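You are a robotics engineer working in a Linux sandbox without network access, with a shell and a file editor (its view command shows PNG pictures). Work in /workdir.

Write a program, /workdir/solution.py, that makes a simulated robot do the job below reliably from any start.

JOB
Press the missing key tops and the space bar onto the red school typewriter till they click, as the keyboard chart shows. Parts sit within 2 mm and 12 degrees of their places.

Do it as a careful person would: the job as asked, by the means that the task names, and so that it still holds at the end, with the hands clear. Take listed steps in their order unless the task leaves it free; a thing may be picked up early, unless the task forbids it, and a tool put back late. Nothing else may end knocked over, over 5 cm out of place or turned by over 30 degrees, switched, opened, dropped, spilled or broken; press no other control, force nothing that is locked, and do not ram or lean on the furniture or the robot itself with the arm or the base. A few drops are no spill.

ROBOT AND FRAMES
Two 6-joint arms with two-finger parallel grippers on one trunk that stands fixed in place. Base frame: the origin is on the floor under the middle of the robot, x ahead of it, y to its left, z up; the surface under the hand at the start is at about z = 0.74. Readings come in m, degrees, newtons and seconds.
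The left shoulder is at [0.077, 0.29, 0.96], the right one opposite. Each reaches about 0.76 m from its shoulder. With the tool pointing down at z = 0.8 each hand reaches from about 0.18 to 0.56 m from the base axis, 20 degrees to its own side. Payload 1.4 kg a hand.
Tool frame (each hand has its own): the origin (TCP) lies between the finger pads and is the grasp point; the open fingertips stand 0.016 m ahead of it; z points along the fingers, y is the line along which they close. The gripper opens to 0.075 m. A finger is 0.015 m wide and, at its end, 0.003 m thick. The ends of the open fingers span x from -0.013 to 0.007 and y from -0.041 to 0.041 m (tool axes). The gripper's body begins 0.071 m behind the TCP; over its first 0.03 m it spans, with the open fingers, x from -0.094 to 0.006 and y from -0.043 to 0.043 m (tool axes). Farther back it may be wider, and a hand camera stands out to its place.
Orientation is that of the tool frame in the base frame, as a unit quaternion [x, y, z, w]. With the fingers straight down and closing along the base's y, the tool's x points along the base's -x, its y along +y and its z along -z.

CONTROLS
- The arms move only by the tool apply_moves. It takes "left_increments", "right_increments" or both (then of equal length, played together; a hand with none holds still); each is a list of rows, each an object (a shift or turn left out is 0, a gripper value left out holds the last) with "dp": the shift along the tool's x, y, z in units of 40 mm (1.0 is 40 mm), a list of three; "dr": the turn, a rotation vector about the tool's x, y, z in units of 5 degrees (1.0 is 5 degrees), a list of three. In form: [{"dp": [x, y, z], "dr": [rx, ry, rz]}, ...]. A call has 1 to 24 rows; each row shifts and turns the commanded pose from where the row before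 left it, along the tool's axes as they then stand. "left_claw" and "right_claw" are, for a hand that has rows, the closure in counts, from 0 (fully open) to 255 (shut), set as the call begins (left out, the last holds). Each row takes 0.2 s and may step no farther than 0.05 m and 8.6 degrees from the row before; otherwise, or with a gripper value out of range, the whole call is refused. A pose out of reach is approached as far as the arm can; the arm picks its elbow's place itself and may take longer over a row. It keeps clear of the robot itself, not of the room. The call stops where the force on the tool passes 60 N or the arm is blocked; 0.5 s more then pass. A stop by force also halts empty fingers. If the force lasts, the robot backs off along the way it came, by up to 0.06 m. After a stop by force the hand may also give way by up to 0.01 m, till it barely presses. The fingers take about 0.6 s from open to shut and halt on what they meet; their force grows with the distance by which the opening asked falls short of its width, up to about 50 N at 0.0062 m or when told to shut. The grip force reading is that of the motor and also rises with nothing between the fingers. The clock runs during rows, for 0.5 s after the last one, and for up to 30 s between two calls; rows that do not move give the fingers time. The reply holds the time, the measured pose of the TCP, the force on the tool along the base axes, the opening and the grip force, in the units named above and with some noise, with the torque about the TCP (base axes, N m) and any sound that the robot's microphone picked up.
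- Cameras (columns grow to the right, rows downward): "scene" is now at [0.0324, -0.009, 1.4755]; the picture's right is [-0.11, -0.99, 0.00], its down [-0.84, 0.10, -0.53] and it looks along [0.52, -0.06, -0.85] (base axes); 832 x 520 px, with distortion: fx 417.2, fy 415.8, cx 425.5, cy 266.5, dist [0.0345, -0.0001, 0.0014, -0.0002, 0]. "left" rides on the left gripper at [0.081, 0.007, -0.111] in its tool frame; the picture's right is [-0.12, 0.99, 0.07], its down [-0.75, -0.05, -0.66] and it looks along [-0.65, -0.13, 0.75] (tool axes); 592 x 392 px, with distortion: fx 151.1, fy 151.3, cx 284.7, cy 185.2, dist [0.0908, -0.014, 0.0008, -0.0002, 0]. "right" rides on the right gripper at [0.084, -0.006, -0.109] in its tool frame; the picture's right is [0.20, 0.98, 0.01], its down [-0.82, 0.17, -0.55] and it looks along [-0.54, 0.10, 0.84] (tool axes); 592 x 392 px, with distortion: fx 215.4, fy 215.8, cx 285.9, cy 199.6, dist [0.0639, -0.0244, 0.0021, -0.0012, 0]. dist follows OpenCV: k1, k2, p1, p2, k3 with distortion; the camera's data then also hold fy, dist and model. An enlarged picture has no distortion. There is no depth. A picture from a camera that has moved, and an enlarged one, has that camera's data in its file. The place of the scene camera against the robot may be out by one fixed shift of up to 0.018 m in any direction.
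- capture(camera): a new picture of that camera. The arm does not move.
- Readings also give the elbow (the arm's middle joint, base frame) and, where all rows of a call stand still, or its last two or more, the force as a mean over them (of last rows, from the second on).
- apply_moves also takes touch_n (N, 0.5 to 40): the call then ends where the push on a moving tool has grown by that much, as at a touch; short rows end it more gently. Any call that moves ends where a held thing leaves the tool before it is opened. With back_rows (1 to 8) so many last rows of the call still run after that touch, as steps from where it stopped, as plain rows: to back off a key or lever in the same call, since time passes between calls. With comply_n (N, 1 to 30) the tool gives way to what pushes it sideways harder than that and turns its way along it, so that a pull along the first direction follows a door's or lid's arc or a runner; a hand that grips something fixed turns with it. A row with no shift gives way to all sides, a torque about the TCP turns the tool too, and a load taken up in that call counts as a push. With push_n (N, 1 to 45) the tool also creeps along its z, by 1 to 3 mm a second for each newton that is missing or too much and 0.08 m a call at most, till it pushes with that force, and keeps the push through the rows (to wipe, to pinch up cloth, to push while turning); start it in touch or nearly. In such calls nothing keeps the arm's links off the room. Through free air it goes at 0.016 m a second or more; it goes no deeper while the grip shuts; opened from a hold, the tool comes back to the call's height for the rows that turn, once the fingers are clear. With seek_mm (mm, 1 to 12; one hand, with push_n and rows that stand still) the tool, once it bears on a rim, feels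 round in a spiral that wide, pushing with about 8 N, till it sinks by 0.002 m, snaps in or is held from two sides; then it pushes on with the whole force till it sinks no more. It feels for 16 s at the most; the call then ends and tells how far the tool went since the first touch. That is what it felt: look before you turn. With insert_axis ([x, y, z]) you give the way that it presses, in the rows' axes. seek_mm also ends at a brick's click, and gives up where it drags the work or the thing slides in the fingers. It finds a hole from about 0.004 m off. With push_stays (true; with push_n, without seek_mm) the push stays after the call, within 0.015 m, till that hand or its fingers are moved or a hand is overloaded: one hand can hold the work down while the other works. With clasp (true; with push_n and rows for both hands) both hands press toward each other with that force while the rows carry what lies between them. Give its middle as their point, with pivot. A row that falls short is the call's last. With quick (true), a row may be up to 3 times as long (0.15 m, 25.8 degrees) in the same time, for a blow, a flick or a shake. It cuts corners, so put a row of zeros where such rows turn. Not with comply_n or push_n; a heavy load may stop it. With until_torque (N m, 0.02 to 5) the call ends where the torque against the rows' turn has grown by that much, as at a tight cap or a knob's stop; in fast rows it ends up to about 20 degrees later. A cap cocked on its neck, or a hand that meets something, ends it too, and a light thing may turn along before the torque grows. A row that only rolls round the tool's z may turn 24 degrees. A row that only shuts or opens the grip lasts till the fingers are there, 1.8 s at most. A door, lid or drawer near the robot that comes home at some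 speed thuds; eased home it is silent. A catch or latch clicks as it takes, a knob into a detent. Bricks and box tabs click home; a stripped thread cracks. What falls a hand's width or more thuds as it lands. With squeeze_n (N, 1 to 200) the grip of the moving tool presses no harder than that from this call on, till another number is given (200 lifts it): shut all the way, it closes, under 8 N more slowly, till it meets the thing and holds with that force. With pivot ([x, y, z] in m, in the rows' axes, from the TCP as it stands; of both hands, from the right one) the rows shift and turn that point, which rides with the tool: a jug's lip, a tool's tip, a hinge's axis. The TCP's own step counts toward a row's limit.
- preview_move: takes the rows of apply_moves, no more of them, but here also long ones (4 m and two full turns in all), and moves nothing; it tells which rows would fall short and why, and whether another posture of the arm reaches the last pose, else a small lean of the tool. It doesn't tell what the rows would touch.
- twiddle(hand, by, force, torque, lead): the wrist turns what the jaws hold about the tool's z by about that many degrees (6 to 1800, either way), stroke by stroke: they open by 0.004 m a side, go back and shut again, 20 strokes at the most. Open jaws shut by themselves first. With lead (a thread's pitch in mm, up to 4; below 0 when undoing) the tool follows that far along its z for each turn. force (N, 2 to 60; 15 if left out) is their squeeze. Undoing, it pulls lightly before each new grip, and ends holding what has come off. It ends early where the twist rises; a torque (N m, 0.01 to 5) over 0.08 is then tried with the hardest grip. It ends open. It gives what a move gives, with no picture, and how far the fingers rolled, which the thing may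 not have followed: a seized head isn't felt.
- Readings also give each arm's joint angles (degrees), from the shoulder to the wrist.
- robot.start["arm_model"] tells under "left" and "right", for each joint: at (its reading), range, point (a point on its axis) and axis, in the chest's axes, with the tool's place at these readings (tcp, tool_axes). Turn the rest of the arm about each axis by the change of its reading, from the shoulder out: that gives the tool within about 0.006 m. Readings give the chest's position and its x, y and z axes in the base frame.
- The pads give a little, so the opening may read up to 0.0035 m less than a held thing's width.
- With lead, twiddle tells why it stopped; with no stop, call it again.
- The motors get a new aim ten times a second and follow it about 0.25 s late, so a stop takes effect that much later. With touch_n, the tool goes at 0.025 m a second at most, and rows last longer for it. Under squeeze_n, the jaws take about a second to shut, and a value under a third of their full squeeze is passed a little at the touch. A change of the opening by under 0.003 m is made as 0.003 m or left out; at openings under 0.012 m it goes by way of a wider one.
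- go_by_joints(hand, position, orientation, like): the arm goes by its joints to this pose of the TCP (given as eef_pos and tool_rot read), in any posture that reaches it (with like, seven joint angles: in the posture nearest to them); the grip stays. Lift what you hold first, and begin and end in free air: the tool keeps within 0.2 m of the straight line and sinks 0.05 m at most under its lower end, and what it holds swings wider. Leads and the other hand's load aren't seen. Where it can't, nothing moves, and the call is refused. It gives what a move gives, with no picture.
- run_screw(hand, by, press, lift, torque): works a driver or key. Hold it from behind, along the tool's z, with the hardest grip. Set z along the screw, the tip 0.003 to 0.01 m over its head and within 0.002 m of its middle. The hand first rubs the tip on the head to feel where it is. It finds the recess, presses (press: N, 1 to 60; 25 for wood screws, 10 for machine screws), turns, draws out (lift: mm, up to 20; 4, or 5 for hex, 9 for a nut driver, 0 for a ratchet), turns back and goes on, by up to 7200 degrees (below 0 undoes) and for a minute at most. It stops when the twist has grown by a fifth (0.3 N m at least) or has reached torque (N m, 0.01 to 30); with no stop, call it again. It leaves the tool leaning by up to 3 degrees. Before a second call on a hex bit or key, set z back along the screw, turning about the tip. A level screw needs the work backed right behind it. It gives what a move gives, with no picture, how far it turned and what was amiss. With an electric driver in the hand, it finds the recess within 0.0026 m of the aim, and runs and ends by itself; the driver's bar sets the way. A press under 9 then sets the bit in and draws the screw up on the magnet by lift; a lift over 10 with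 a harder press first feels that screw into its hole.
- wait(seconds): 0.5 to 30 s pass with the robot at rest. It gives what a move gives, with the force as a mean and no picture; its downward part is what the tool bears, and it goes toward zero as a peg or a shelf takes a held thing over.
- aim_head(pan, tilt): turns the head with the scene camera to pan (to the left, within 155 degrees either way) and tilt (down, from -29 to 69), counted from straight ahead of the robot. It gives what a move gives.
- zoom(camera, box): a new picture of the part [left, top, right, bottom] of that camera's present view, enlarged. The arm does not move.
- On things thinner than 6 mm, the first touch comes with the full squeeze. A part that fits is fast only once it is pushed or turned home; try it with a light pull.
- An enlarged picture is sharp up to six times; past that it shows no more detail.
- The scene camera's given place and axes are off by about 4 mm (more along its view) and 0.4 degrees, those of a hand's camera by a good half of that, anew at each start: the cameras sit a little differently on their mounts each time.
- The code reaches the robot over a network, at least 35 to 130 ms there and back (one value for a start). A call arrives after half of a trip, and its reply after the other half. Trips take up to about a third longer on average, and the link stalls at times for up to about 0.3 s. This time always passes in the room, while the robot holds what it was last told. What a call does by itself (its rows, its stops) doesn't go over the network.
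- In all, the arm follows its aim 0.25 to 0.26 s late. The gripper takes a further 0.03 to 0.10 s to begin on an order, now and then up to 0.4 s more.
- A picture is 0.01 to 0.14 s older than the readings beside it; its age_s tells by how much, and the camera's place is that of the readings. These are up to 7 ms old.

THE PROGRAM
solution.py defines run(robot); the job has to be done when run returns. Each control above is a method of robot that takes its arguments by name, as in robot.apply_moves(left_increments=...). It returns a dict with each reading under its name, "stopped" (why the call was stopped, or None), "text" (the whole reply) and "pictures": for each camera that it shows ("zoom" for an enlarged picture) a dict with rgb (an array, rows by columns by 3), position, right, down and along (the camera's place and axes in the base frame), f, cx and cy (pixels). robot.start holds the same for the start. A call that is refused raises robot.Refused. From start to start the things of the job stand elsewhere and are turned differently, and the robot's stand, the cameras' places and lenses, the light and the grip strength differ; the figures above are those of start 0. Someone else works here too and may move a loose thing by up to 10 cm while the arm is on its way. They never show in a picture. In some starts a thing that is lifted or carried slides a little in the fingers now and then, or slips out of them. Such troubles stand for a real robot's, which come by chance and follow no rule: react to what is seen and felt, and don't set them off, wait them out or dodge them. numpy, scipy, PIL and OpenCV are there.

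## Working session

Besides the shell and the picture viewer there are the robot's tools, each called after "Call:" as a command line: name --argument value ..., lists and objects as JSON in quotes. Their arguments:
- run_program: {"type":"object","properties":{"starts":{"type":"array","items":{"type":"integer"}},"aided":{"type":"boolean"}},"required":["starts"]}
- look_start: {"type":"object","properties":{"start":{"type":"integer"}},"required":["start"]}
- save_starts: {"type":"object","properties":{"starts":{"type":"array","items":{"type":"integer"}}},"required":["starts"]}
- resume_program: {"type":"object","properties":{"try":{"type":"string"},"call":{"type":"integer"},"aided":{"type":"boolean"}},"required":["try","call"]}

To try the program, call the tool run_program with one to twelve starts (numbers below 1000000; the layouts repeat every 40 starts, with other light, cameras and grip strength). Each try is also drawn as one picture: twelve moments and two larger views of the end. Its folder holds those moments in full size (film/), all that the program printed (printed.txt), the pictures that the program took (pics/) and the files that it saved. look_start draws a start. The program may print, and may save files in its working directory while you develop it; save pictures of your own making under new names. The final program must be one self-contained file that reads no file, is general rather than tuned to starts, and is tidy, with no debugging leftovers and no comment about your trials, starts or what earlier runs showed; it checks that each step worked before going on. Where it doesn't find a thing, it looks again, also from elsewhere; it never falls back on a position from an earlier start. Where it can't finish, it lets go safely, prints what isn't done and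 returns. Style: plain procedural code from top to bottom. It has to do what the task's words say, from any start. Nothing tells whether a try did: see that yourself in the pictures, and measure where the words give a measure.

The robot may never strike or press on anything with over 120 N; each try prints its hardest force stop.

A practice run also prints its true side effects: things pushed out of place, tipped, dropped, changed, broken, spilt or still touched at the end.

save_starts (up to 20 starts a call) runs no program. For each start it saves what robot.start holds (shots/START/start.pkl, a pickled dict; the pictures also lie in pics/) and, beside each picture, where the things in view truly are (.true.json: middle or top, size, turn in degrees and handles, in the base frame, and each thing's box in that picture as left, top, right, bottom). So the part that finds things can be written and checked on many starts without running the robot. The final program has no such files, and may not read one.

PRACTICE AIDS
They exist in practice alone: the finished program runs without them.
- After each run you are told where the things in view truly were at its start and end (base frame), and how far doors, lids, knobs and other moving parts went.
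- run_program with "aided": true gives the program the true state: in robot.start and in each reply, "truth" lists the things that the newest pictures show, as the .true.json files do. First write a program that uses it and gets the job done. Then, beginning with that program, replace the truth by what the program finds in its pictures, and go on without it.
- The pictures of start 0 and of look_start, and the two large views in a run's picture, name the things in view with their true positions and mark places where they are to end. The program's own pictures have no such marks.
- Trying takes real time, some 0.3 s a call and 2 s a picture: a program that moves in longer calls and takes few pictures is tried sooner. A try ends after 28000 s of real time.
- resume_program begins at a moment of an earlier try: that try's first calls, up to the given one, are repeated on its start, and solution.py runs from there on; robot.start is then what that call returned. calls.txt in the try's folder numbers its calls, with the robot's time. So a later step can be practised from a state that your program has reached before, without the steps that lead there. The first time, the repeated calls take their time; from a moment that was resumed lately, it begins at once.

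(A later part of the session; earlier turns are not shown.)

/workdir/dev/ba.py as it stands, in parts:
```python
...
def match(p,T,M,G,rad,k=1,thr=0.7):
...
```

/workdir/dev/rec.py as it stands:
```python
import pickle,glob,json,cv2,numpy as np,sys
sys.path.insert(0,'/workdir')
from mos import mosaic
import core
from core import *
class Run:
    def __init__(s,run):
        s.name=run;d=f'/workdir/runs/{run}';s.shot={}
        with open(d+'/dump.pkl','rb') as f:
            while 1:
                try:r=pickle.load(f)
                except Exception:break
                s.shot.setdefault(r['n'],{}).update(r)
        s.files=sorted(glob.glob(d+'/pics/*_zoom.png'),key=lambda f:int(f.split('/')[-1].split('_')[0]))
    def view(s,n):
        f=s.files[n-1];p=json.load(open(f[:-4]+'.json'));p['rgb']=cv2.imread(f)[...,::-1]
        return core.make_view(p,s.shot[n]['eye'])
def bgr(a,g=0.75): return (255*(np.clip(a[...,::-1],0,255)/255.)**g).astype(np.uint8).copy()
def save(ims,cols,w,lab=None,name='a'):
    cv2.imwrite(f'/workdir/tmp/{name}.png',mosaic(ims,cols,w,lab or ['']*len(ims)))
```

```bash
cd /workdir; cat dev/p6.py; cat dev/p7.py
```

```text
# ---------------------------------------------------------------- sliding things within reach

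def intrusion(job, poses):
    """How deep the typewriter, at these poses, would be in the room of each rack, the chart and the table's edge."""
    bench = bench_of(job)
    rooms = [(rack.level, FOOTPRINT, (-100, 100, -100, rack.back + 22)) for rack in job.racks]
    rooms += [(bench, CARRIAGE_CORNERS, (130, 900, 220, 900)), (bench, FOOTPRINT, (-900, 900, -900, -125))]
    depths = []
    for frame, points, (left, right, front, back) in rooms:
        x, y, _ = np.moveaxis(carried(inv(frame) @ poses, points), -1, 0)
        depths.append(np.min([x - left, right - x, y - front, back - y], axis=0).max(axis=-1))
    return np.maximum(np.stack(depths, axis=-1), 0)


@lru_cache(maxsize=None)
def glides_of(*handle):
    """How the typewriter moves, step by step, if a point of it is drawn in each of many directions."""
    lever = np.subtract(handle, WEIGHT_CENTRE)
    glides = []
    for angle in np.radians(np.arange(0, 360, 15)):
        x, y = 20 * np.cos(angle), 20 * np.sin(angle)
        yaw = np.degrees((lever[0] * y - lever[1] * x) / (lever @ lever + FEET_RADIUS ** 2))
        step = shift(x, y) @ shift(*handle) @ turn(z=yaw) @ inv(shift(*handle))
        glides.append([np.linalg.matrix_power(step, count) for count in range(11)])
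    return np.array(glides)


def strokes_from(job, pose):
    """What one hand can do with the typewriter at a pose: (cost, pose after it, what drag needs)."""
    allowed = intrusion(job, job.keyboard.level)
    for place, width, leans in HANDLES:
        glides = glides_of(*place[:2])
        grips = [shift(*place) @ attitude(180 * (lean > 0), abs(lean)) @ shift(1, 0, -9) for lean in leans]
        holds = [(hand, grip) for hand, grip in product(HANDS, grips)
                 if reach_margin(hand, pose @ grip @ [shift(), shift(z=-75)]).min() > 10
                 and not any(hand == tried[0] and np.allclose(grip, tried[1]) for tried in job.keyboard.failed)]
        if not holds:
            continue
        poses = pose @ glides
        low, raised = (np.array([reach_margin(hand, poses @ grip @ shift(z=back)) for hand, grip in holds])
                       for back in (0, -60))
        rooms = np.minimum(np.minimum.accumulate(low, axis=-1), 8 + raised).clip(max=30)
        bumps = np.maximum.accumulate(np.maximum(intrusion(job, poses) - allowed, 0).sum(axis=-1), axis=-1)
        for way, count in np.argwhere((rooms.max(axis=0) > 10) & (bumps < 15)):
            if count > 1:
                hand, grip = holds[rooms[:, way, count].argmax()]
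                cost = 22 + width / 3 + 4 * bumps[way, count] - rooms[:, way, count].max() / 3 + count / 2
                yield cost, poses[way, count], (hand, grip, width, glides[way, 1:count + 1])


def plan_strokes(job):
    """Search for strokes that are worth their trouble, toward a place between the racks where the keys face the robot."""
    bench, start = bench_of(job), job.keyboard.level
    to_goal = inv(bench @ shift(0, np.clip(540 - norm(bench[:2, 3]), 30, 110)))
    plans, best = [(0, 0, start, [])], (2 * hardship(job, start), [])
    for _ in range(8):
        cells = {}
        for _, spent, pose, strokes in plans:
            for cost, end, stroke in strokes_from(job, pose):
                off = to_goal @ end
                promise = spent + cost + norm(off[:2, 3]) + 4 * abs(yaw_of(off))
                cell = (*np.round(end[:2, 3] / 35), round(yaw_of(end) / 12))
                if spent + cost < best[0] and promise < cells.get(cell, (np.inf,))[0]:
                    cells[cell] = promise, spent + cost, end, strokes + [stroke]
        plans = sorted(cells.values(), key=lambda plan: plan[0])[:30]
        for _, spent, pose, strokes in plans[:12]:
            if abs(yaw_of(to_goal @ pose)) < 60 and spent < best[0]:
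                best = min(best, (spent + 2 * hardship(job, pose), strokes), key=lambda plan: plan[0])
    plan_strokes.info = best[0]  #D
    return best[1]


def sight_knob(job, hand, grip):
    """Correct the typewriter's place by the screw in the end of a roller knob, as that shows from three sides."""
    pose, side = frame_of(job, job.keyboard, hand), np.sign(grip[0, 3])
    face = pose @ shift(*ROLLER) @ turn(y=90 * side) @ shift(z=ROLLER_END)
    normal, moment = np.eye(3) / 200, np.zeros(3)
    for aside in (-30, 30, 0):
        move(job, hand, rigid(pose @ grip) @ shift(0, aside, -65), 15)
        view = snap(job, hand, face[:3, 3], 2.5)
        score, offset = match_glyph(view, face, "knob", 40)
        note(job, " knob #%d" % job.shots, score, offset)  #D
        if score > 0.58:
            ray = unit(apply(inv(face), view.eye) - offset)
            across = np.eye(3) - np.outer(ray, ray)
            normal, moment = normal + across, moment + across @ offset
    note(job, " knob off", np.linalg.solve(normal, moment))  #D
    remember(job.keyboard, hand, face @ shift(*np.linalg.solve(normal, moment)) @ inv(face) @ pose)


def take_hold(job, hand, thing, grip, width):
    """Bring the hand along its fingers to a grip, given in the thing's frame, and close it. Tells whether it holds."""
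    travel(job, hand, above(job, hand, thing, grip, shift(), -75), width)
    if grip[2, 3] > ROLLER[2] - 20:
        sight_knob(job, hand, grip)
    descend(job, hand, thing, grip, shift(), (-45, -30, -20, -8, 0, 0))
    snap(job, hand, tool_pose(job, hand)[:3, 3], 2)  #D
    note(job, " at handle", grip[:3, 3], np.degrees(np.arcsin(-grip[2, 0])), deviation(job, hand, thing, grip, shift())[:3, 3], job.now[hand + "_force"], *job.info)  #D
    play(job, hand, [{}] * 8, 0, squeeze_n=6)
    snap(job, hand, tool_pose(job, hand)[:3, 3], 3); note(job, " hold #%d" % job.shots, opening(job, hand), job.now[hand + "_force"])  #D
    return 2 < opening(job, hand) < 0.8 * width


def haul(job, hand, thing, glide):
    """Bring the gripped thing along a glide. The typewriter slides more easily if the hand takes some of its weight.

    The arm is soft, so its aim has to run ahead, and is taken back at the end.
    """
    aim = start = tool_pose(job, hand)
    way = [start] + [thing.level @ step @ inv(thing.level) @ start for step in glide]
    held = inv(start) @ frame_of(job, thing, hand)
    squeeze, rise = (48, 16) if thing is job.keyboard else (15, 0)
    thing.seen = {hand: thing.seen.get(hand, thing.level)}
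    play(job, hand, [{}] * 3, 0, squeeze_n=squeeze)
    for _ in range(len(way) + 4):
        reached = tool_pose(job, hand)
        aim = reached if job.now["stopped"] else aim
        ahead = way[1 + np.argmin([norm((pose - reached)[:3, 3]) for pose in way]):]
        note(job, " haul", len(ahead), (aim - reached)[:3, 3], turn_of(inv(aim) @ reached), opening(job, hand), job.now[hand + "_force"], reached[2, 3] - start[2, 3])  #D
        if opening(job, hand) < 2:
            break
        remember(thing, hand, reached @ held)
        if not ahead or "limit" in str(job.now["stopped"]) or norm((aim - reached)[:3, 3]) > 100:
            break
        force = job.now[hand + "_force"]
        level = np.clip(reached[2, 3] + 0.6 * (force[2] + norm(force[:2]) / 2), start[2, 3], start[2, 3] + rise)
        goal = shift(z=level - ahead[0][2, 3]) @ ahead[0]
        aim = aim @ inv(reached) @ goal
        move(job, hand, goal, 11)
    if not job.now["stopped"]:
        move(job, hand, tool_pose(job, hand) @ inv(aim) @ tool_pose(job, hand))
    if opening(job, hand) > 2:
        move(job, hand, shift(z=start[2, 3] - 1 - tool_pose(job, hand)[2, 3]) @ tool_pose(job, hand), 3)
        remember(thing, hand, tool_pose(job, hand) @ held)


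def keep_in_sight(job, hand, thing):
    """Keys that face away from one hand may show to the other. If not, the hand's own way tells where they went."""
    for looker in sorted(HANDS, key=lambda looker: looker != hand):
        with suppress(Setback):
            overlook(job, looker, thing)
            return
        thing.seen.pop(looker, None)


def drag(job, thing, hand, grip, width, glide):
    """Take a thing with a grip and slide it over the table through the poses of a glide."""
    keep_in_sight(job, hand, thing)
    make_room(job, hand)
    before = apply(thing.level, thing.middle)
    held = take_hold(job, hand, thing, grip, width)
    if held:
        haul(job, hand, thing, glide)
        note(job, " eased", opening(job, hand), job.now[hand + "_force"], job.now[hand + "_wrist_torque"])  #D
    play(job, hand, [{}] * 4, opening(job, hand) + 16)
    move(job, hand, tool_pose(job, hand) @ shift(z=-75), 7)
    keep_in_sight(job, hand, thing)
    note(job, " slid", thing.level[:3, 3], yaw_of(thing.level), *job.info, *[(t["centre"], t["yaw"]) for t in job.truth or [] if "typew" in t["name"]])  #D
    thing.slid = thing.slid + (apply(thing.level, thing.middle) - before) * [1, 1, 0]
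    thing.failed = [] if held else thing.failed + [(hand, grip)]
    if not held:
        raise Setback("the fingers found no hold to slide it by")


def moved(thing, change):
    return SimpleNamespace(level=change @ thing.level, seen={hand: change @ pose for hand, pose in thing.seen.items()})


def plan_pull(job, room):
    """The shortest pull on its rack that lets the space bar be carried: zero if it needs none, None if none helps."""
    bar = job.parts[0]
    if not any(bar.on is rack for rack in job.racks):
        return np.zeros(3)
    shoulders = sorted(((shoulder_of(hand) - bar.on.level[:3, 3]) * [1, 1, 0] for hand in HANDS), key=norm)
    for shoulder, length in product(shoulders, (0, 25, 35, 45, 60, 80, 100)):
        way = length * unit(shoulder)
        if direct_carry(job, bar, (moved(bar.on, shift(*way)), bar.place)).room > room + 5 * (length > 0):
            return way
    return None


def hardship(job, pose):
    """What makes the work harder with the typewriter at this pose: changes of hands, slants, places out of reach."""
    keyboard = moved(job.keyboard, pose @ inv(job.keyboard.level))
    trial = SimpleNamespace(**{**vars(job), "working": None, "keyboard": keyboard})
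    total = 300 * (plan_pull(trial, 9) is None)
    for part in job.parts:
        if part.on is not None and part.on is not job.keyboard:
            source, press = (part.on, part.place), plan_press(trial, part)
            carry = direct_carry(trial, part, source)
            total += np.clip((56 - carry.merit) / 2, 0, 12) + max(48 - press.merit, 0) / 5 + 300 * (press.room < 12)
            if carry.room < 10 and part.name in GLYPHS:
                total += 300 * (best_hold(trial, part, grips_for(part), source, [source]).room < 10)
    return total


def slide_typewriter(job):
    """If the hands cannot work well on the typewriter as it stands, turn it to the robot and draw it near."""
    if hardship(job, job.keyboard.level) < 70:
        return
    for _ in range(24):
        strokes = plan_strokes(job)
        note(job, "STROKES", job.keyboard.level[:3, 3], yaw_of(job.keyboard.level), [(s[0], len(s[3]), round(yaw_of(s[3][-1]))) for s in strokes], plan_strokes.info, time.process_time())  #D
        if not strokes:
            return
        attempt(job, drag, job.keyboard, *strokes[0])


def slide_rack(job, rack, way):
    """Slide a rack some way over the table, by the bare peg that best leads it."""
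    ahead = unit(way @ rack.level[:3, :3])
    pegs = [peg @ shift(z=PEG_TOP) for _, peg in bare_pegs(job, [rack])]
    if not pegs:
        raise Setback("its rack has no bare peg to slide it by")
    grips = [grip_pose(0, lean, 7) for lean in (20, 30, 40)]
    hand, peg, grip = max(product(HANDS, pegs, grips), key=lambda hold: (
        ease(job, hold[0], rack, *hold[1:]) + ease(job, hold[0], rack, shift(*norm(way) * ahead) @ hold[1], hold[2])
        + hold[1][:3, 3] @ ahead / 5 - abs(np.cross(hold[1][:3, 3], ahead)[2]) / 2))
    drag(job, rack, hand, peg @ grip, 25, line(shift(), shift(*(norm(way) + 3) * ahead), 20))


# ---------------------------------------------------------------- getting back a key that fell

def fixtures(job, thing):
    """What stands on a thing, as boxes in its frame: (colour, middle, half size)."""
    tops = [(part.name, part.place[:3, 3], part.size) for part in parts_on(job, thing)]
    if thing is job.keyboard:
        tops += [(name, place[:3, 3], KEY_SIZE if colour_of(name) != IVORY else PART_SIZES["SHIFT"])
                 for name, place in places_in(FITTED_ROWS + PLAIN_ROWS)]
        stems = [part.seat[:3, 3] for part in job.parts[1:]]
    else:
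        tops.append(("label", (0, LABEL_Y, LABEL_Z), (70, 14, 1)))
        stems = PEGS
    boxes = [(colour_of(name), top, size) for name, top, size in tops]
    boxes += [(None, np.add(stem, (0, 0, PEG_TOP)), (3, 6, 12)) for stem in stems]
    return [(colour, np.subtract(top, (0, 0, size[2] / 2)), np.divide(size, 2)) for colour, top, size in boxes]


def stray_colour(job, hand, part, view, depth):
    """A picture of where there is a key-sized patch of a key's colour that no other key accounts for."""
    likeness = np.exp(-(norm(chroma(cv2.GaussianBlur(view.rgb, (0, 0), 1)) - part.tint, axis=2)
                        / (0.02 + 0.3 * norm(part.tint))) ** 2)
    for thing in [job.keyboard] + job.racks:
        matrix = view.matrix @ frame_of(job, thing, hand)
        for colour, middle, half in fixtures(job, thing):
            if colour == colour_of(part.name) and apply(matrix, middle + CUBE * half)[:, 2].min() > 30:
                cv2.fillConvexPoly(likeness, cv2.convexHull(np.int32(project(matrix, middle + CUBE * (half + 1)))), 0)
    near, around = (cv2.GaussianBlur(likeness, (0, 0), spread * view.focal / depth) for spread in (3.5, 10))
    return np.maximum(near - around, 0)


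def seek(job, hand, part, aim, distance, extent):
    """Look for a key from three sides, round the point aim. Returns the nearest thing, and the key's middle in its frame."""
    things = sorted([job.keyboard] + job.racks, key=lambda thing: norm(apply(thing.level, thing.middle) - aim))
    thing, seen = things[0], []
    aim = apply(inv(frame_of(job, thing, hand)), aim)
    bearing = bearing_of(apply(thing.level, aim) - shoulder_of(hand)) - yaw_of(thing.level)
    for swing in (-35, 0, 35):
        stances = attitude(bearing + swing, np.arange(0, 60, 5)) @ shift(0, 0, -distance)
        stance = stances[np.minimum(ease(job, hand, thing, shift(*aim), stances, 0), 20).argmax()]
        travel(job, hand, above(job, hand, thing, shift(*aim), stance, 0), width=0)
        for other in things[:2]:
            look(job, hand, other, zoom=0.75)
        pose = frame_of(job, thing, hand)
        view = snap(job, hand, apply(pose, aim), 190 / (extent + 30))
        seen.append((view.matrix @ pose, stray_colour(job, hand, part, view, apply(view.matrix @ pose, aim)[2])))
    floor = 0 if thing is job.keyboard else BOARD_BOTTOM
    for span, step in ((extent, 3), (4, 0.5)):
        offsets = np.arange(-span, span + step, step)
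        heights = [z for z in aim[2] + offsets if floor + 2 < z < floor + 120]
        points = np.stack(np.meshgrid(aim[0] + offsets, aim[1] + offsets, heights), axis=-1).reshape(len(offsets), -1, 3)
        scores = np.cbrt(np.prod([cv2.remap(layer, np.float32(project(matrix, points)), None, cv2.INTER_LINEAR) + 0.01
                                  for matrix, layer in seen], axis=0))
        aim = points.reshape(-1, 3)[scores.argmax()]
    note(job, " seek #%d" % job.shots, scores.max().item(), aim, apply(thing.level @ scaled(job.size), aim), *[(t["centre"], t["yaw"], t["tilt"]) for t in job.truth or [] if " %s key" % part.name.lower() in " " + t["name"]])  #D
    if scores.max() < 0.15:
        raise Setback("it fell and was not found")
    return thing, aim


def freest_pinch(job, hand, thing, middle):
    """The way to pinch a key, however it lies, that keeps the fingers farthest from what stands round it."""
    quarters, leans = np.mgrid[0:360:15, 5:46:10].reshape(2, -1)
    grips = np.array([grip_pose(quarter, lean, 3.5, -5) for quarter, lean in zip(quarters, leans)])
    fingers = carried(grips, np.array(list(product((-8, -1, 6), (-11, 11), (15, 8, 0))), float)) + middle
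    gaps = np.min([(abs(fingers - centre) - half).max(axis=2).min(axis=1) for _, centre, half in fixtures(job, thing)], axis=0)
    room = ease(job, hand, thing, shift(*middle), grips)
    return grips[np.argmax(room + 9 * np.minimum(room, 8) + 12 * np.minimum(gaps, 4) - leans / 3)]


def pinch(job, hand, part, thing, middle, grip):
    travel(job, hand, above(job, hand, thing, shift(*middle), grip, 30), 20)
    descend(job, hand, thing, shift(*middle), grip, (20, 12, 4, 0))
    play(job, hand, [{}] * 6, 0, squeeze_n=6)
    snap(job, hand, tool_pose(job, hand)[:3, 3], 4); note(job, " pinched #%d" % job.shots, opening(job, hand), deviation(job, hand, thing, shift(*middle), grip)[:3, 3], job.now[hand + "_force"])  #D
    if not 8 < opening(job, hand) < 19:
        play(job, hand, [{}] * 4, 20)
        raise Setback("it fell and could not be picked up")
    part.on = hand
    lift(job, hand, thing, 30, 5, width=0, squeeze_n=12)


def lay_down(job, hand, part, rack, middle, grip):
    approach(job, hand, rack, shift(*middle), grip, 35)
    descend(job, hand, rack, shift(*middle), grip, (15, 4, 0))
    part.on, part.place = None, frame_of(job, rack, hand) @ shift(*middle)
    play(job, hand, [{}] * 4, opening(job, hand) + 7)
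    lift(job, hand, rack, 30, 4)


def find_lie(job, hand, part, rack, middle):
    """The pose of a key that lies on a rack's board, from its letter and its socket as they show from three sides."""
    bearing = bearing_of(apply(rack.level, middle) - shoulder_of(hand)) - yaw_of(rack.level)
    sights = []
    for swing in (-55, 0, 55):
        stances = attitude(bearing + swing * np.array([1, 1, 0.6, 0.3]), (22, 35, 35, 40)) @ shift(0, 0, -50)
        stance = stances[np.minimum(ease(job, hand, rack, shift(*middle), stances, 0), 15).argmax()]
        travel(job, hand, above(job, hand, rack, shift(*middle), stance, 0), width=0)
        look(job, hand, rack, middle)
        sights.append((snap(job, hand, apply(frame_of(job, rack, hand), middle), 6), frame_of(job, rack, hand)))
    faces = [(part.name, shift(z=5)), ("socket", turn(y=180) @ shift(z=5))]
    rests = [turn(x=angle) for angle in (0, 90, 180, -90)] + [turn(y=angle) for angle in (90, -90)]
    lies = [shift(*middle[:2], BOARD_TOP + abs(rest[2, :3]) @ part.size / 2) @ turn(z=yaw) @ rest
            for rest in rests for yaw in range(0, 360, 10)]
    for radius in (9, 3, 3):
        results = []
        for lie in lies:
            merit, drift = 1e-6, np.zeros(3)
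            for (view, pose), (glyph, face) in product(sights, faces):
                ray = unit(apply(inv(pose @ lie @ face), view.eye))
                if ray[2] > 0.3:
                    score, offset = match_glyph(view, pose @ lie @ face, glyph, radius)
                    offset, ray = np.array([offset, ray]) @ (lie @ face)[:3, :3].T
                    weight = max(score - 0.6, 0) ** 3
                    merit, drift = merit + weight, drift + weight * (offset - ray * offset[2] / ray[2])
            results.append((merit, shift(*drift / merit) @ lie))
        merit, best = max(results, key=lambda result: result[0])
        lies = [best @ turn(*yaw * best[2, :3]) for yaw in range(-12, 13, 2)]
    note(job, " lie #%d" % job.shots, np.cbrt(merit) + 0.6, best[:3, 3] - middle, best[:3, 2], yaw_of(rack.level @ best), *[(t["yaw"], t["tilt"]) for t in job.truth or [] if " %s key" % part.name.lower() in " " + t["name"]])  #D
    if merit < 0.15 ** 3:
        raise Setback("it fell, and how it lies could not be made out")
    return best


def plan_tipping(job, hand, rack, lie, cell):
    """How to take a lying key, and how to put it down in a cell, so that it lands upright or is next easiest to right."""
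    edge = lie[:3, abs(lie[2, :3]).argmin()]
    takes, puts = (attitude(*np.meshgrid(headings, (-26, -18, 0, 20, 36, 44))).reshape(-1, 4, 4) @ shift(-2.5, 0, -14)
                   for headings in (bearing_of(edge) + np.arange(0, 360, 90), np.arange(0, 360, 15)))
    room = np.minimum.outer(ease(job, hand, rack, shift(*lie[:3, 3]), takes), ease(job, hand, rack, shift(*cell), puts))
    tops = (puts @ inv(takes)[:, None] @ lie)[..., :3, 2]
    tilt = np.degrees(np.arccos(tops[..., 2].clip(-1, 1)))
    away = unit(cell - apply(inv(rack.level), shoulder_of(hand)))
    cost = np.where(tilt < 35, tilt, 120 + abs(tilt - 90) + 40 * tops @ (away + 0.7 * lie[:3, 2])) - room / 2 - 20 * np.minimum(room, 10)
    take, put = np.unravel_index(cost.argmin(), cost.shape)
    return takes[take], puts[put]


def recover(job, part):
    """Bring a key that fell, or sits askew in the fingers, to a rack's board, and tip it there till it is upright."""
    note(job, "FETCH", part.name, part.place[:3, 3])  #D
    hand = part.on or max(HANDS, key=lambda hand: 120 * (hand == part.hand) - norm(part.place[:3, 3] - shoulder_of(hand)))
    make_room(job, hand)
    if part.on is None:
        part.searches += 1
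        astray = apply(turn(z=100 * part.searches), (110 * (part.searches % 5 != 1), 0, 0))
        thing, middle = seek(job, hand, part, np.append(part.place[:2, 3], 760) + astray, 170, 130)
        thing, middle = seek(job, hand, part, apply(frame_of(job, thing, hand), middle), 75, 24)
        part.place, part.searches = frame_of(job, thing, hand) @ shift(*middle), 0
        pinch(job, hand, part, thing, middle, freest_pinch(job, hand, thing, middle))
    cells = [(rack, np.array([x, y, BOARD_TOP + 7.5])) for rack in job.racks for x in (-23.8, 23.8) for y in (-20.8, 20.8)]
    rack, cell = max(cells, key=lambda cell: -norm(apply(cell[0].level, cell[1]) - shoulder_of(hand)).clip(min=330)
                     - 25 * sum(norm(other.place[:2, 3] - cell[1][:2]) < 40 for other in parts_on(job, cell[0])))
    lay_down(job, hand, part, rack, cell, freest_pinch(job, hand, rack, cell))
    for _ in range(8):
        lie = find_lie(job, hand, part, rack, cell)
        if lie[2, 2] > 0.9:
            part.on, part.place = rack, lie @ shift(z=5)
            return
        take, put = plan_tipping(job, hand, rack, lie, cell)
        pinch(job, hand, part, rack, lie[:3, 3], take)
        lay_down(job, hand, part, rack, cell, put)
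    raise Setback("it fell and could not be set upright")
```

```bash
cd /workdir; ls -d runs/03[67]_* 2>/dev/null | head -3; cat dev/sm.py; cat dev/lg.sh; cat dev/ed.py; cat dev/build.py
```

```text
runs/036_start107
runs/036_start19
runs/036_start33
import sys,re,glob
for run in sys.argv[1:]:
  for d in sorted(glob.glob('/workdir/runs/%s/log.txt'%run)):
    t=open(d).read();ok=0;fs=[];out=[];seq=[]
    for b in re.split(r'\n(?= *[\d.]+ (?:PART|PRESS|STROKES|FETCH))',t)[1:]:
        m=re.match(r' *([\d.]+) (PART|PRESS) (space bar|\S+) (\S)\S+ (\S+) (\S+) (\S+)',b)
        snd=re.findall(r"heard'?:? '?([a-z, ]+)",b);sb=re.findall(r'SETBACK (.*)',b);ns=re.findall(r'#(\d+)',b) or ['?']
        if not m:
            if (sb or 'FETCH' in b) and len(out)<7: out.append('  '+b.strip()[:22]+' #%s-%s '%(ns[0],ns[-1])+' '.join(re.findall(r'(?:seek|lie) #\d+ (\S+)',b))+' '+'; '.join(sb))
            continue
        low=re.findall(r'lower (\S+) \[ *(\S+) +(\S+) +(\S+?) *\]',b);pu=re.findall(r'pushed .* (\d+)\n',b+'\n');ins=re.findall(r'inspect #\d+ (\S+) .* (\S+)\n',b+'\n')
        if m[2]=='PRESS' and 'SEATED' in b: fs.append(pu[-1] if pu else '8' if 'touched' in b else '-')
        if 'gripped' in b: seq.append(m[3][:2]+('' if abs(float(m[6]))<1 else "'"))
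        if sb==['practice drop'] or not sb and 'pop' not in snd and len(low)<=2 and 'limit' not in b and all(float(i[0])>.7 for i in ins): continue
        o='  %s %s %s %s q%.0f l%.0f #%s-%s '%(m[1],m[2],m[3],m[4],float(m[6]),float(m[7]),ns[0],ns[-1])+' '.join([*re.findall(r'opening (\S+)',b)[:1],*['%s:%.1f'%(x[0],float(x[3])) for x in low],*re.findall(r'limit at \d+',b)[:1],','.join(snd),*sb,*['i%s/%s'%i for i in ins]])
        if len(out)<9 and (not out or o.split()[1:4]!=out[-1].split()[1:4]): out.append(o)
    print('==',d.split('/')[-2],*re.findall(r'\d size (\S+)\n',t),'drags',t.count(' at handle'),' '.join(seq),'|',' '.join('%sx%d'%(f,fs.count(f)) for f in sorted(set(fs))));out and print('\n'.join(out))
#!/bin/bash
awk -v a=$2 -v b=$3 '$1+0>=a && $1+0<=b' /workdir/runs/$1/log.txt | sed -E "s/ +/ /g; s/\[ /[/g; s/ \]/]/g; s/'stopped': //; s/stopped in row [0-9]+ \([a-z]+ hand\)://; s/the (left|right) tool went since the first touch/went/" | cut -c1-${4:-150}
import re
def sub(f,a,b):
    s=open(f).read();assert s.count(a)==1,(f,a,s.count(a));open(f,'w').write(s.replace(a,b))
def func(f,name,new):
    s=open(f).read();m=re.search(r'^def %s\(.*?(?=^\n\n|\Z)'%name,s,re.S|re.M);assert m,name
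    open(f,'w').write(s[:m.start()]+(new.strip('\n')+'\n' if new.strip() else '')+s[m.end()+(0 if new.strip() else 2):])
import sys,glob,re
s=''.join(open(f).read() for f in sorted(glob.glob('/workdir/dev/p[0-9].py')))
s=s.replace('@GLYPHS\n',open('/workdir/dev/glyphs.txt').read()).rstrip('\n')+'\n'
open('/workdir/dev/core.py','w').write(s)
if 'clean' in sys.argv: s=re.sub(r'\n{4,}','\n\n\n',''.join(l for l in s.splitlines(True) if not l.rstrip().endswith('#D')))
open('/workdir/solution.py','w').write(s)
compile(s,'solution.py','exec')
```

```bash
cd /workdir; python3 - <<'EOF'
import re,glob
for d in sorted(glob.glob('runs/03[3-7]_*/log.txt')):
    t=open(d).read()
    for b in re.split(r'\n(?= *[\d.]+ (?:PART|PRESS|STROKES|FETCH))',t)[1:]:
        m=re.match(r' *([\d.]+) PART SHIFT (\S)\S+ (\S+) (\S+) (\S+) \[ *(\S+)',b)
        if m and float(m[6])>100 and 'lower' in b:
            low=re.findall(r'lower (\S+) \[ *(\S+) +(\S+) +(\S+?) *\]',b)
            held=re.findall(r'held #\d+ \S+ \S+ (\S+) \[ *(\S+) +(\S+)',b)
            print(d.split('/')[1][:14],re.findall(r'\d size (\S+)\n',t)[0],m[2],'q%.0f l%.0f'%(float(m[4]),float(m[5])),' '.join('%s:%.1f,%.1f'%(x[0],float(x[1]),float(x[3])) for x in low[:8]),'|',' '.join('%s/%s'%(h[0],h[2]) for h in held[:5]))
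EOF
```

```text
036_start107 0.9965 r q0 l28 0:0.1,3.0 | 0.63/-0.15 0.62/-0.1
036_start19 0.9557 r q0 l28 0:-0.0,3.0 | 0.65/-0.55 0.71/0.02
036_start33 0.9899 r q0 l24 0:0.3,3.3 0:0.3,3.3 0:0.3,3.1 | 0.71/-0.13 0.75/-0.09 0.75/0.
036_start48 0.9472 r q0 l28 0:0.4,3.2 0:-0.0,2.2 | 0.67/0.28 0.71/-0.04
036_start59 0.9612 r q0 l28 0:-0.0,2.4 | 0.75/-0.02 0.74/-0.02
036_start62 0.9672 r q0 l28 0:0.5,3.2 0:0.4,3.2 0:0.3,2.8 | 0.74/0.03 0.73/-0.08 0.7/-3.31
036_start63 1.0078 r q0 l28 0:0.3,2.8 | 0.72/-0.36 0.74/-0.05
036_start68 0.9310 r q0 l28 0:0.6,4.0 0:0.5,4.1 0:0.3,3.4 0:0.3,3.3 1.5:0.1,3.2 1.5:0.1,2.4 | 0.67/0.52 0.66/-0.08 0.66/0.15 0.66/-0.14
036_start73 0.9782 r q90 l0 0:-0.6,2.4 | 0.6/0.06 0.67/0.02
036_start99 0.9734 r q0 l36 0:-0.8,2.0 | 0.63/0.7 0.68/-0.05
037_start107 0.9963 r q0 l28 0:0.3,3.3 0:0.3,3.3 0:0.3,3.4 0:0.3,3.2 | 0.69/0.9 0.74/-0.04 0.74/-0.02
037_start114 0.9803 r q0 l28 0:0.1,2.6 | 0.59/0.08 0.62/0.09
037_start117 0.9829 r q0 l28 0:0.2,2.9 | 0.68/0.22 0.71/-0.03
037_start41 0.9318 r q0 l28 0:0.3,2.9 | 0.64/0.04 0.67/0.04
037_start42 0.9912 r q0 l28 0:0.1,2.9 | 0.69/-0.13 0.7/0.04
037_start43 0.9325 r q0 l28 0:0.1,2.5 | 0.6/-0.4 0.64/-0.
037_start46 0.9640 r q0 l28 0:0.1,2.7 | 0.63/-0.19 0.59/0.13
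037_start49 1.0019 r q0 l28 0:0.3,3.1 | 0.71/-0.18 0.7/-0.01
037_start59 0.9614 r q0 l28 0:0.3,3.2 0:0.2,2.7 | 0.69/-0.07 0.75/0.04
037_start61 0.9422 r q0 l28 0:0.1,4.3 0:0.1,3.4 0:0.1,3.2 | 0.74/0.45 0.77/0.05 0.39/8.31
037_start61 0.9422 r q-90 l0 0:0.3,2.7 | 0.71/-0.18 0.73/-0.14
037_start68 0.9306 r q0 l28 0:0.3,2.9 | 0.72/0.11 0.72/-0.03
037_start73 0.9783 r q90 l10 0:0.1,2.7 | 0.53/0.13 0.52/0.13
```

```bash
cd /workdir; ls runs | cut -c1-3 | uniq -c | tr '\n' ' '; python3 - <<'EOF'
import re,glob,collections
c=collections.Counter();n=0
for d in sorted(glob.glob('runs/0[23]*/log.txt')):
    t=open(d).read()
    if int(d.split('/')[1][:3])<28: continue
    bs=re.split(r'\n(?= *[\d.]+ (?:PART|PRESS|STROKES|FETCH))',t)[1:]
    for i,b in enumerate(bs):
        m=re.match(r' *([\d.]+) PART (\S+) (\S)\S+ (\S+) (\S+) (\S+) \[ *(\S+)',b)
        if m and 'lower' in b:
            n+=1
            low=[float(x[3]) for x in re.findall(r'lower (\S+) \[ *(\S+) +(\S+) +(\S+?) *\]',b)]
            if low and low[0]>=3.6:
                nx=bs[i+1] if i+1<len(bs) else ''
                print(d.split('/')[1][:12].replace('_start','_'),m[2],'q%.0f'%float(m[5]),' '.join('%.1f'%x for x in low[:12]),'OK' if 'SEATED' in nx and 'True' in nx else nx.strip()[:22])
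print(n)
EOF
```

```text
      1 002       1 005       1 006       1 007       1 008       1 009       1 010       1 011       1 012       1 013       3 014       1 015       2 016      12 017       8 018      12 019       2 020       3 021       4 022      10 023      12 024       1 025       1 026      12 027       1 028       1 029       8 030       1 031       1 032      10 033       6 034       5 035      12 036      12 037 030_107 X q0 3.6 1.2 OK
030_33 SHIFT q0 3.6 2.8 OK
030_96 G q0 4.2 2.0 OK
030_96 F q0 4.1 1.5 998.5 PRESS F left 35.
030_96 A q0 4.7 1.1 OK
036_107 J q90 4.1 4.0 3.7 2.6 OK
036_107 H q90 4.4 4.4 4.3 4.3 2.4 OK
036_19 N q0 3.7 1.3 OK
036_19 G q0 3.6 1.7 OK
036_48 F q0 4.1 4.0 2.6 OK
036_48 A q0 6.3 6.1 3.7 1.1 OK
036_59 K q-90 3.7 3.0 1367.8 PART K right 35
036_62 F q0 4.3 4.3 3.3 2.8 OK
036_68 SHIFT q0 4.0 4.1 3.4 3.3 3.2 2.4 OK
036_68 L q0 3.6 1.8 OK
036_73 X q0 3.8 -0.3 OK
036_73 A q90 6.4 6.0 5.9 1.9 OK
036_99 N q-90 4.2 2.1 663.2 PART N right 35.
036_99 SHIFT q-90 5.1 5.1 3.0 OK
036_99 A q-90 5.2 1.0 OK
037_107 L q0 4.0 1.4 OK
037_107 G q0 3.8 0.9 OK
037_107 D q0 3.6 1.6 OK
037_114 H q0 3.7 2.5 OK
037_114 G q-90 3.9 2.2 OK
037_42 G q0 3.9 1.5 OK
037_43 B q0 5.5 0.1 OK
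037_49 M q0 4.2 2.2 OK
037_49 S q0 4.6 1.2 OK
037_59 F q0 4.0 1.8 OK
037_61 SHIFT q0 4.3 3.4 3.2 287.1 PRESS SHIFT righ
037_61 V q0 3.6 2.3 OK
037_61 L q0 4.1 2.5 OK
037_61 H q0 3.6 3.5 2.0 OK
037_73 X q90 3.8 1.4 OK
523
```

```bash
cd /workdir; python3 - <<'EOF'
import re,glob,collections
c=collections.Counter();n=0
for d in sorted(glob.glob('runs/0[23]*/log.txt')):
    t=open(d).read()
    if int(d.split('/')[1][:3])<28: continue
    bs=re.split(r'\n(?= *[\d.]+ (?:PART|PRESS|STROKES|FETCH))',t)[1:]
    for i,b in enumerate(bs):
        m=re.match(r' *([\d.]+) PART (\S+) (\S)\S+ (\S+) (\S+) (\S+) \[ *(\S+)',b)
        if m and 'held' in b:
            n+=1
            held=[tuple(map(float,h)) for h in re.findall(r'held #\d+ \S+ \S+ (\S+) \[ *(\S+) +(\S+)',b)]
            s=[h[0] for h in held]
            if min(s)<0.8*max(s) or (min(s)<0.6 and m[2]!='SHIFT') or max(abs(h[1])+abs(h[2]) for h in held)>2:
                nx=bs[i+1] if i+1<len(bs) else ''
                print(d.split('/')[1][:12].replace('_start','_'),m[2],'q%.0f'%float(m[5]),re.findall(r'held #(\d+)',b)[0],' '.join('%.2f(%.1f,%.1f)'%x for x in held[:6]),'OK' if 'SEATED' in nx and 'True' in nx else nx.strip()[:22])
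print(n)
EOF
```

```text
030_107 X q0 273 0.86(0.2,-4.4) 0.90(-0.1,0.1) OK
030_107 Z q0 290 0.55(-0.5,-4.3) 0.39(-0.2,-4.0) OK
030_107 L q0 320 0.55(-7.3,-8.4) 0.55(-0.3,-5.8) OK
030_107 A q0 457 0.81(-0.2,1.7) 0.55(-0.1,0.5) OK
030_33 N q0 258 0.67(-0.3,0.5) 0.87(-0.4,0.2) OK
030_33 F q90 468 0.89(-0.5,0.1) 0.70(-0.2,0.2) OK
030_80 Z q0 664 0.61(-0.3,-0.4) 0.48(-8.6,-7.1) OK
030_80 L q0 808 0.53(0.1,-0.4) 0.49(-0.0,0.2) 1396.6 PRESS L right 3
030_80 K q0 871 0.56(-0.2,-0.6) 0.53(8.4,-6.8) OK
030_80 J q0 887 0.54(7.8,-7.3) 0.57(-0.3,0.3) OK
030_81 B q0 244 0.58(-0.1,0.4) 0.71(-0.1,-0.1) OK
030_81 V q0 301 0.70(-0.3,-0.4) 0.59(-0.1,0.5) OK
030_81 L q0 1127 0.78(-0.2,-6.3) 0.81(-0.0,0.2) 2073.3 PART L right 35
030_81 H q0 1513 0.60(-0.2,0.2) 0.76(-0.2,-0.5) OK
030_81 G q0 1583 0.56(-0.0,-0.2) 0.76(-0.1,-0.1) OK
030_81 S q0 1921 0.66(-0.2,1.1) 0.54(-0.2,-0.0) 3375.5 PRESS S right 3
030_96 N q0 138 0.56(-0.3,1.6) 0.87(-0.4,-0.9) OK
030_96 Z q0 234 0.56(-0.1,0.1) 0.67(-0.0,0.3) 629.3 PRESS Z left 35.
030_96 G q0 357 0.53(-0.0,0.3) 0.84(-0.1,0.2) OK
036_107 N q0 748 0.70(-0.2,0.8) 0.50(-0.3,0.3) OK
036_107 B q90 781 0.59(3.3,0.3) 0.57(-0.2,0.1) 1434.2 PART B left 33.
036_107 B q0 795 0.60(0.0,0.4) 0.55(0.0,-0.1) OK
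036_107 V q0 815 0.51(8.4,-6.5) 0.50(-0.2,1.2) OK
036_107 F q90 830 0.48(-0.5,-0.1) 0.48(-0.5,-0.1) 1543.8 PART F left 33.
036_107 X q90 976 0.55(-0.2,0.1) 0.57(-0.0,0.1) 1816.2 PART X left 35.
036_107 Z q0 1268 0.51(6.9,-2.4) 0.42(7.4,-7.2) OK
036_107 SHIFT q0 1285 0.65(0.0,1.3) 0.33(-7.8,-5.5) OK
036_107 J q90 1366 0.51(1.0,0.2) 0.49(0.9,0.2) 0.51(0.9,0.1) OK
036_107 H q90 1426 0.48(0.9,-0.2) 0.45(0.8,-0.2) 0.45(0.8,-0.2) 0.45(0.8,-0.2) OK
036_107 G q0 1454 0.35(8.6,-3.9) 0.42(4.0,2.2) OK
036_107 F q0 1471 0.61(0.2,4.4) 0.49(5.4,6.9) OK
036_107 D q0 1489 0.49(-8.5,-4.9) 0.48(-8.2,-5.0) OK
036_107 S q0 1505 0.51(-8.5,-8.1) 0.00(0.0,0.0) OK
036_107 A q0 1517 0.49(-8.5,-1.8) 0.52(-8.2,-4.3) OK
036_19 N q0 317 0.58(-0.2,0.5) 0.49(-0.4,1.0) OK
036_19 K q0 478 0.66(-0.1,0.9) 0.47(8.7,-8.4) OKTraceback (most recent call last):
  File "<stdin>", line 13, in <module>
ValueError: min() iterable argument is empty
```

```bash
cd /workdir; python3 - <<'EOF'
import re,glob,collections
c=collections.Counter();n=0
for d in sorted(glob.glob('runs/037*/log.txt')):
    t=open(d).read()
    bs=re.split(r'\n(?= *[\d.]+ (?:PART|PRESS|STROKES|FETCH))',t)[1:]
    for i,b in enumerate(bs):
        m=re.match(r' *([\d.]+) PART (\S+) (\S)\S+ (\S+) (\S+) (\S+) \[ *(\S+)',b)
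        held=[tuple(map(float,h)) for h in re.findall(r'held #\d+ \S+ \S+ (\S+) \[ *(\S+) +(\S+)',b)]
        if m and held:
            n+=1
            s=[h[0] for h in held]
            if min(s[1:]+[9])<0.75*s[0] or (max(s)<0.55) or max(abs(h[1])+abs(h[2]) for h in held)>2:
                nx=bs[i+1] if i+1<len(bs) else ''
                print(d.split('/')[1][4:12].replace('start',''),m[2],m[3],'q%.0f'%float(m[5]),re.findall(r'held #(\d+)',b)[0],' '.join('%.2f(%.1f,%.1f)'%x for x in held[:6]),'OK' if 'SEATED' in nx and 'True' in nx else nx.strip()[:22])
print(n)
EOF
```

```text
107 L l q0 370 0.60(-0.1,2.5) 0.70(-0.1,-0.2) OK
114 K l q-90 257 0.74(0.5,0.1) 0.41(0.3,0.2) OK
114 G l q-90 307 0.46(1.0,0.1) 0.41(0.9,0.1) OK
117 Z l q0 225 0.81(-0.2,-0.1) 0.41(-0.0,0.6) OK
41 N r q0 80 0.55(0.1,-5.1) 0.41(-0.5,1.7) OK
41 V l q0 114 0.51(-8.6,-7.6) 0.50(-0.3,7.1) OK
41 Z l q0 167 0.68(-0.1,-0.2) 0.00(0.0,0.0) OK
41 L l q-90 203 0.74(2.0,-0.1) 0.87(-0.2,-0.0) OK
41 K r q0 219 0.78(0.2,-3.0) 0.75(-0.1,0.5) OK
41 J r q0 234 0.51(8.4,-7.5) 0.63(-0.3,2.0) OK
41 H r q0 252 0.64(-0.2,2.1) 0.58(0.2,-2.5) OK
42 N l q0 80 0.51(-0.4,1.8) 0.67(-0.3,1.0) OK
42 B r q0 99 0.57(-0.0,3.6) 0.48(0.3,-2.6) OK
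42 Z l q0 162 0.71(-0.3,-0.1) 0.46(-0.1,0.4) OK
42 K l q0 220 0.52(8.4,-7.4) 0.60(-0.0,1.3) OK
42 J r q0 237 0.49(8.3,-6.2) 0.60(0.0,0.2) OK
42 H r q0 253 0.55(-0.0,2.4) 0.66(0.1,-0.1) OK
42 F r q0 286 0.62(0.3,2.4) 0.65(0.4,-3.3) OK
43 M r q0 145 0.83(0.1,-4.1) 0.86(-0.1,0.1) OK
43 L l q0 291 0.84(-0.5,-3.5) 0.87(-0.1,0.1) OK
43 S l q0 422 0.84(-0.6,-3.5) 0.85(-0.4,0.3) OK
46 V l q0 150 0.45(-0.2,0.9) 0.43(-0.1,0.9) OK
46 C r q0 169 0.70(-0.0,0.1) 0.49(0.1,0.1) OK
46 X r q0 189 0.72(-0.1,0.3) 0.52(-0.0,0.3) OK
46 F r q0 320 0.62(0.1,2.9) 0.69(0.3,-3.3) OK
49 C r q0 140 0.83(-0.1,-3.1) 0.84(-0.2,0.0) OK
49 K l q0 255 0.68(-0.2,0.9) 0.44(8.7,-7.3) OK
59 N l q0 227 0.49(-0.1,2.1) 0.53(-0.0,2.8) OK
59 Z l q0 314 0.71(-0.2,0.5) 0.00(0.0,0.0) OK
59 L l q0 353 0.54(-5.0,-0.8) 0.50(0.0,2.5) OK
59 K l q0 372 0.54(-0.0,0.5) 0.54(8.6,-7.1) OK
59 J r q0 390 0.48(8.1,-8.5) 0.65(-0.0,0.3) OK
59 S l q0 490 0.71(-0.2,1.4) 0.52(-0.1,0.1) OK
61 SHIFT r q0 106 0.74(0.5,0.5) 0.77(0.5,0.1) 0.39(2.9,8.3) 287.1 PRESS SHIFT righ
61 V l q0 369 0.76(-0.1,0.2) 0.48(-0.2,0.2) OK
61 SHIFT l q0 504 0.63(0.1,2.9) 0.73(0.0,-0.2) OK
61 K l q0 540 0.74(-0.2,1.1) 0.55(-0.0,0.3) OK
61 H r q0 572 0.76(0.3,-0.9) 0.73(0.2,0.2) 0.62(-4.2,1.1) OK
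68 Z l q0 209 0.84(-0.2,-0.0) 0.50(0.1,0.4) OK
68 K l q0 258 0.69(-0.1,0.0) 0.41(-7.5,-7.9) OK
73 SHIFT r q90 372 0.53(-0.2,0.1) 0.52(-0.2,0.1) OK
73 M r q90 391 0.51(-0.7,0.2) 0.53(-0.7,0.2) OK
73 J r q90 573 0.43(-3.6,-0.4) 0.36(-8.1,7.2) OK
224
```

```bash
cd /workdir; cat dev/sh.py; grep -h "held #" runs/037_start41/log.txt | awk '{print $3,$6,$7,$8,$9}' | tr '\n' ';' | cut -c1-1300; echo; grep -h "held #" runs/037_start61/log.txt | head -3
```

```text
# usage: sh.py cols width RUN n n RUN n ...
import sys,cv2,numpy as np,glob
sys.path.insert(0,'/workdir/dev')
from rec import Run
cols,w=int(sys.argv[1]),int(sys.argv[2]);ims=[]
for a in sys.argv[3:]:
    if '_' in a: R=Run(a);continue
    ns=range(int(a.split('-')[0]),int(a.split('-')[-1])+1)
    for n in ns:
        im=np.ascontiguousarray(R.view(n).rgb.astype(np.uint8)[...,::-1]);im=cv2.resize(im,(w,int(w*392/592)),interpolation=cv2.INTER_AREA)
        cv2.putText(im,'%s #%d'%(R.name[-7:],n),(3,14),0,.5,(0,255,255));ims.append(im)
while len(ims)%cols: ims.append(ims[0]*0)
cv2.imwrite('/workdir/tmp/a.png',np.vstack([np.hstack(ims[i:i+cols]) for i in range(0,len(ims),cols)]))
#45 0.64 [0.09 0.04 0.;#49 0.67 [0.09 0.04 0.;#62 0.91 [-0.04 -0.06 0.;#66 0.92 [-0.01 -0.07 0.;#80 0.55 [ 0.1 -5.12;#83 0.41 [-0.46 1.69 0.;#97 0.55 [-0.01 0.58 0.;#100 0.67 [-0.04 0.51 0.;#114 0.51 [-8.61 -7.63 0.;#117 0.5 [-0.32 7.09 0.;#133 0.66 [-0.19 1.47 0.;#137 0.71 [-0.04 -0.04 0.;#149 0.69 [-0.07 0.45 0.;#153 0.57 [0.01 0.32 0.;#167 0.68 [-0.05 -0.18 0.;#171 0.0 [0. 0. 0.];#185 0.69 [-0.02 0.4 0.;#190 0.64 [ 0.01 -0.09;#203 0.74 [ 1.98 -0.09;#207 0.87 [-0.16 -0.01 0.;#219 0.78 [ 0.24 -2.96;#222 0.75 [-0.05 0.49 0.;#234 0.51 [ 8.36 -7.52;#238 0.63 [-0.34 1.97 0.;#252 0.64 [-0.17 2.11 0.;#255 0.58 [ 0.2 -2.49;#267 0.5 [0.09 0.09 0.;#271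 0.69 [0.04 0. 0.;#285 0.66 [-0.01 -0.28 0.;#288 0.76 [-0.04 -0.1 0.;#303 0.73 [-0.23 -0.05 0.;#308 0.78 [-0.23 0.08 0.;#328 0.65 [-0.3 0.34 0.;#333 0.57 [-0.18 0.09 0.;#346 0.74 [-0.09 -0.02 0.;#350 0.75 [-0.08 0.17 0.;

 141.5  held #53 13.5 9.5 0.87 [ 0.15 -0.04  0.  ]
 146.4  held #57 13.5 9.6 0.69 [ 0.19 -0.12  0.  ]
 245.2  held #94 13.5 9.1 0.85 [0.21 0.06 0.  ]
```

```bash
cd /workdir; grep -h "held #" runs/037_start61/log.txt | sed -n 5,7p;  python3 dev/sh.py 4 400 037_start41 62 80 83 114 171 219 252 255 037_start61 106 110 114 115
```

```text
 269.1  held #106 15.8 9.4 0.74 [0.49 0.45 0.  ]
 272.6  held #109 15.8 9.7 0.77 [0.51 0.05 0.  ]
 282.0  held #116 15.8 8.9 0.39 [2.85 8.31 0.  ]
```

View /workdir/tmp/a.png

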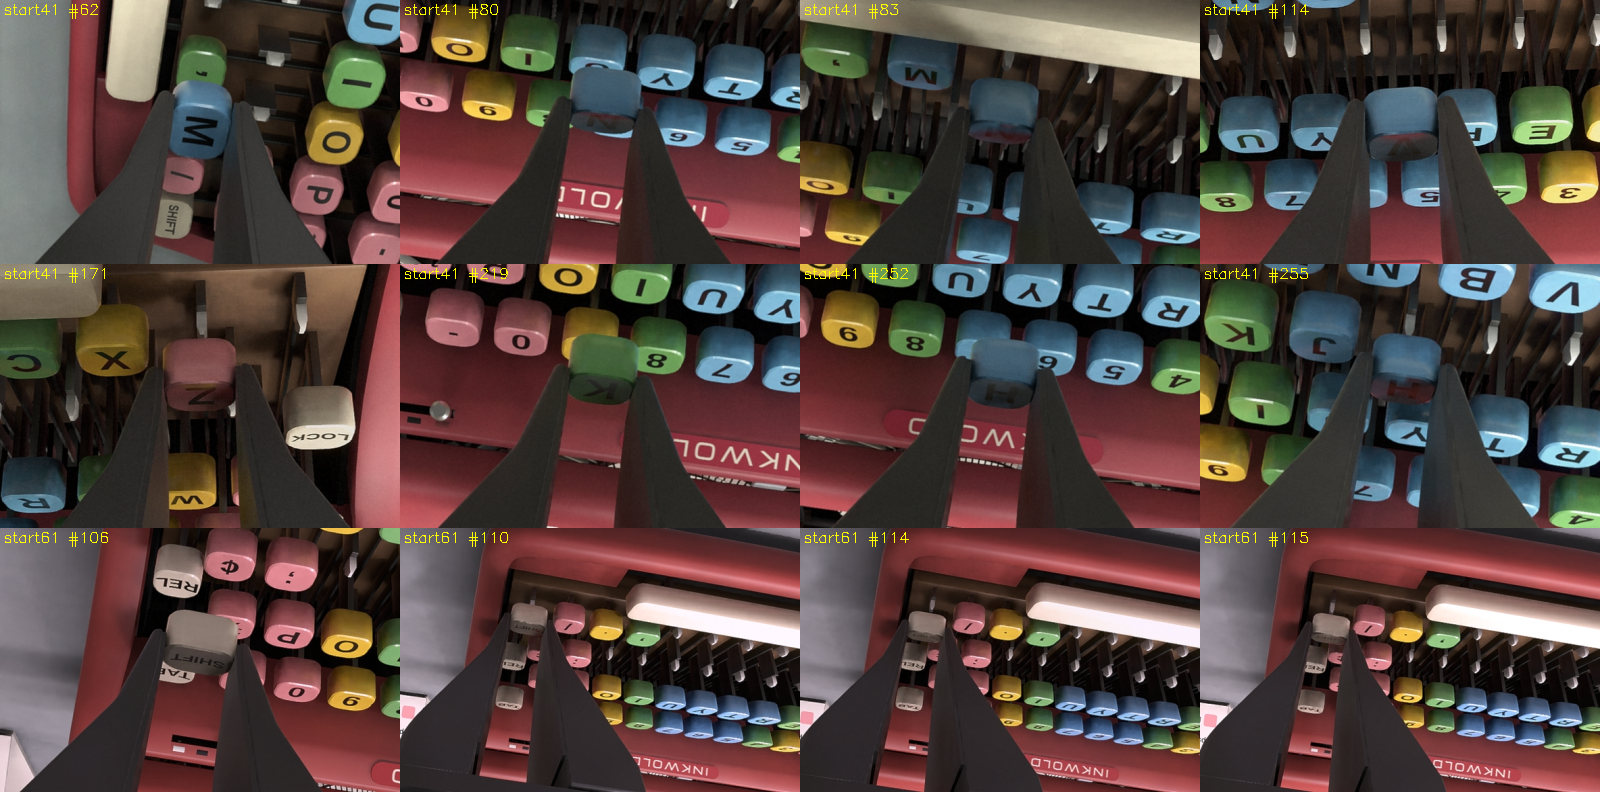

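```bash
cd /workdir; python3 - <<'EOF'
import re,glob,numpy as np
D=[]
for d in sorted(glob.glob('runs/03[67]*/log.txt')):
    t=open(d).read()
    for b in re.split(r'\n(?= *[\d.]+ (?:PART|PRESS|STROKES|FETCH))',t)[1:]:
        m=re.match(r' *([\d.]+) PART (\S+) (\S)\S+ (\S+) (\S+) (\S+) \[ *(\S+)',b)
        k=re.search(r'align 8.5 \[ *(\S+) +(\S+) +(\S+?) *\].*\n.*held #\d+ \S+ \S+ (\S+) \[ *(\S+) +(\S+).*\n(?:.*!.*\n)*.*lower 0 \[ *(\S+) +(\S+) +(\S+?) *\]',b)
        if m and k and abs(float(m[5]))<1:
            v=list(map(float,k.groups()))
            if v[3]>.6 and abs(v[4])<1.5: D.append(v+[m[3]=='l',m[2]=='SHIFT'])
D=np.array(D);print(len(D))
for h in (0,1):
    E=D[(D[:,9]==h)&(D[:,10]==0)]
    print('hand',h,'align x %.2f±%.2f y %.2f±%.2f'%(E[:,0].mean(),E[:,0].std(),E[:,1].mean(),E[:,1].std()),'held x %.2f±%.2f'%(E[:,4].mean(),E[:,4].std()),'low x %.2f±%.2f y %.2f±%.2f'%(E[:,6].mean(),E[:,6].std(),E[:,7].mean(),E[:,7].std()))
    A=np.c_[E[:,0],E[:,4],np.ones(len(E))];print(np.linalg.lstsq(A,E[:,6],rcond=None)[0].round(2), np.percentile(E[:,6],[1,5,95,99]).round(2),np.percentile(E[:,6]+E[:,4],[1,5,95,99]).round(2))
EOF
```

```text
271
hand 0 align x -0.02±0.42 y 0.04±0.39 held x -0.04±0.13 low x 0.12±0.31 y 0.10±0.40
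[0.08 0.18 0.13] [-0.4  -0.33  0.53  1.18] [-0.65 -0.42  0.58  1.14]
hand 1 align x 0.03±0.41 y 0.05±0.38 held x -0.22±0.13 low x 0.20±0.25 y -0.07±0.31
[ 0.14 -0.25  0.14] [-0.41 -0.2   0.53  0.55] [-0.68 -0.45  0.41  0.47]
```

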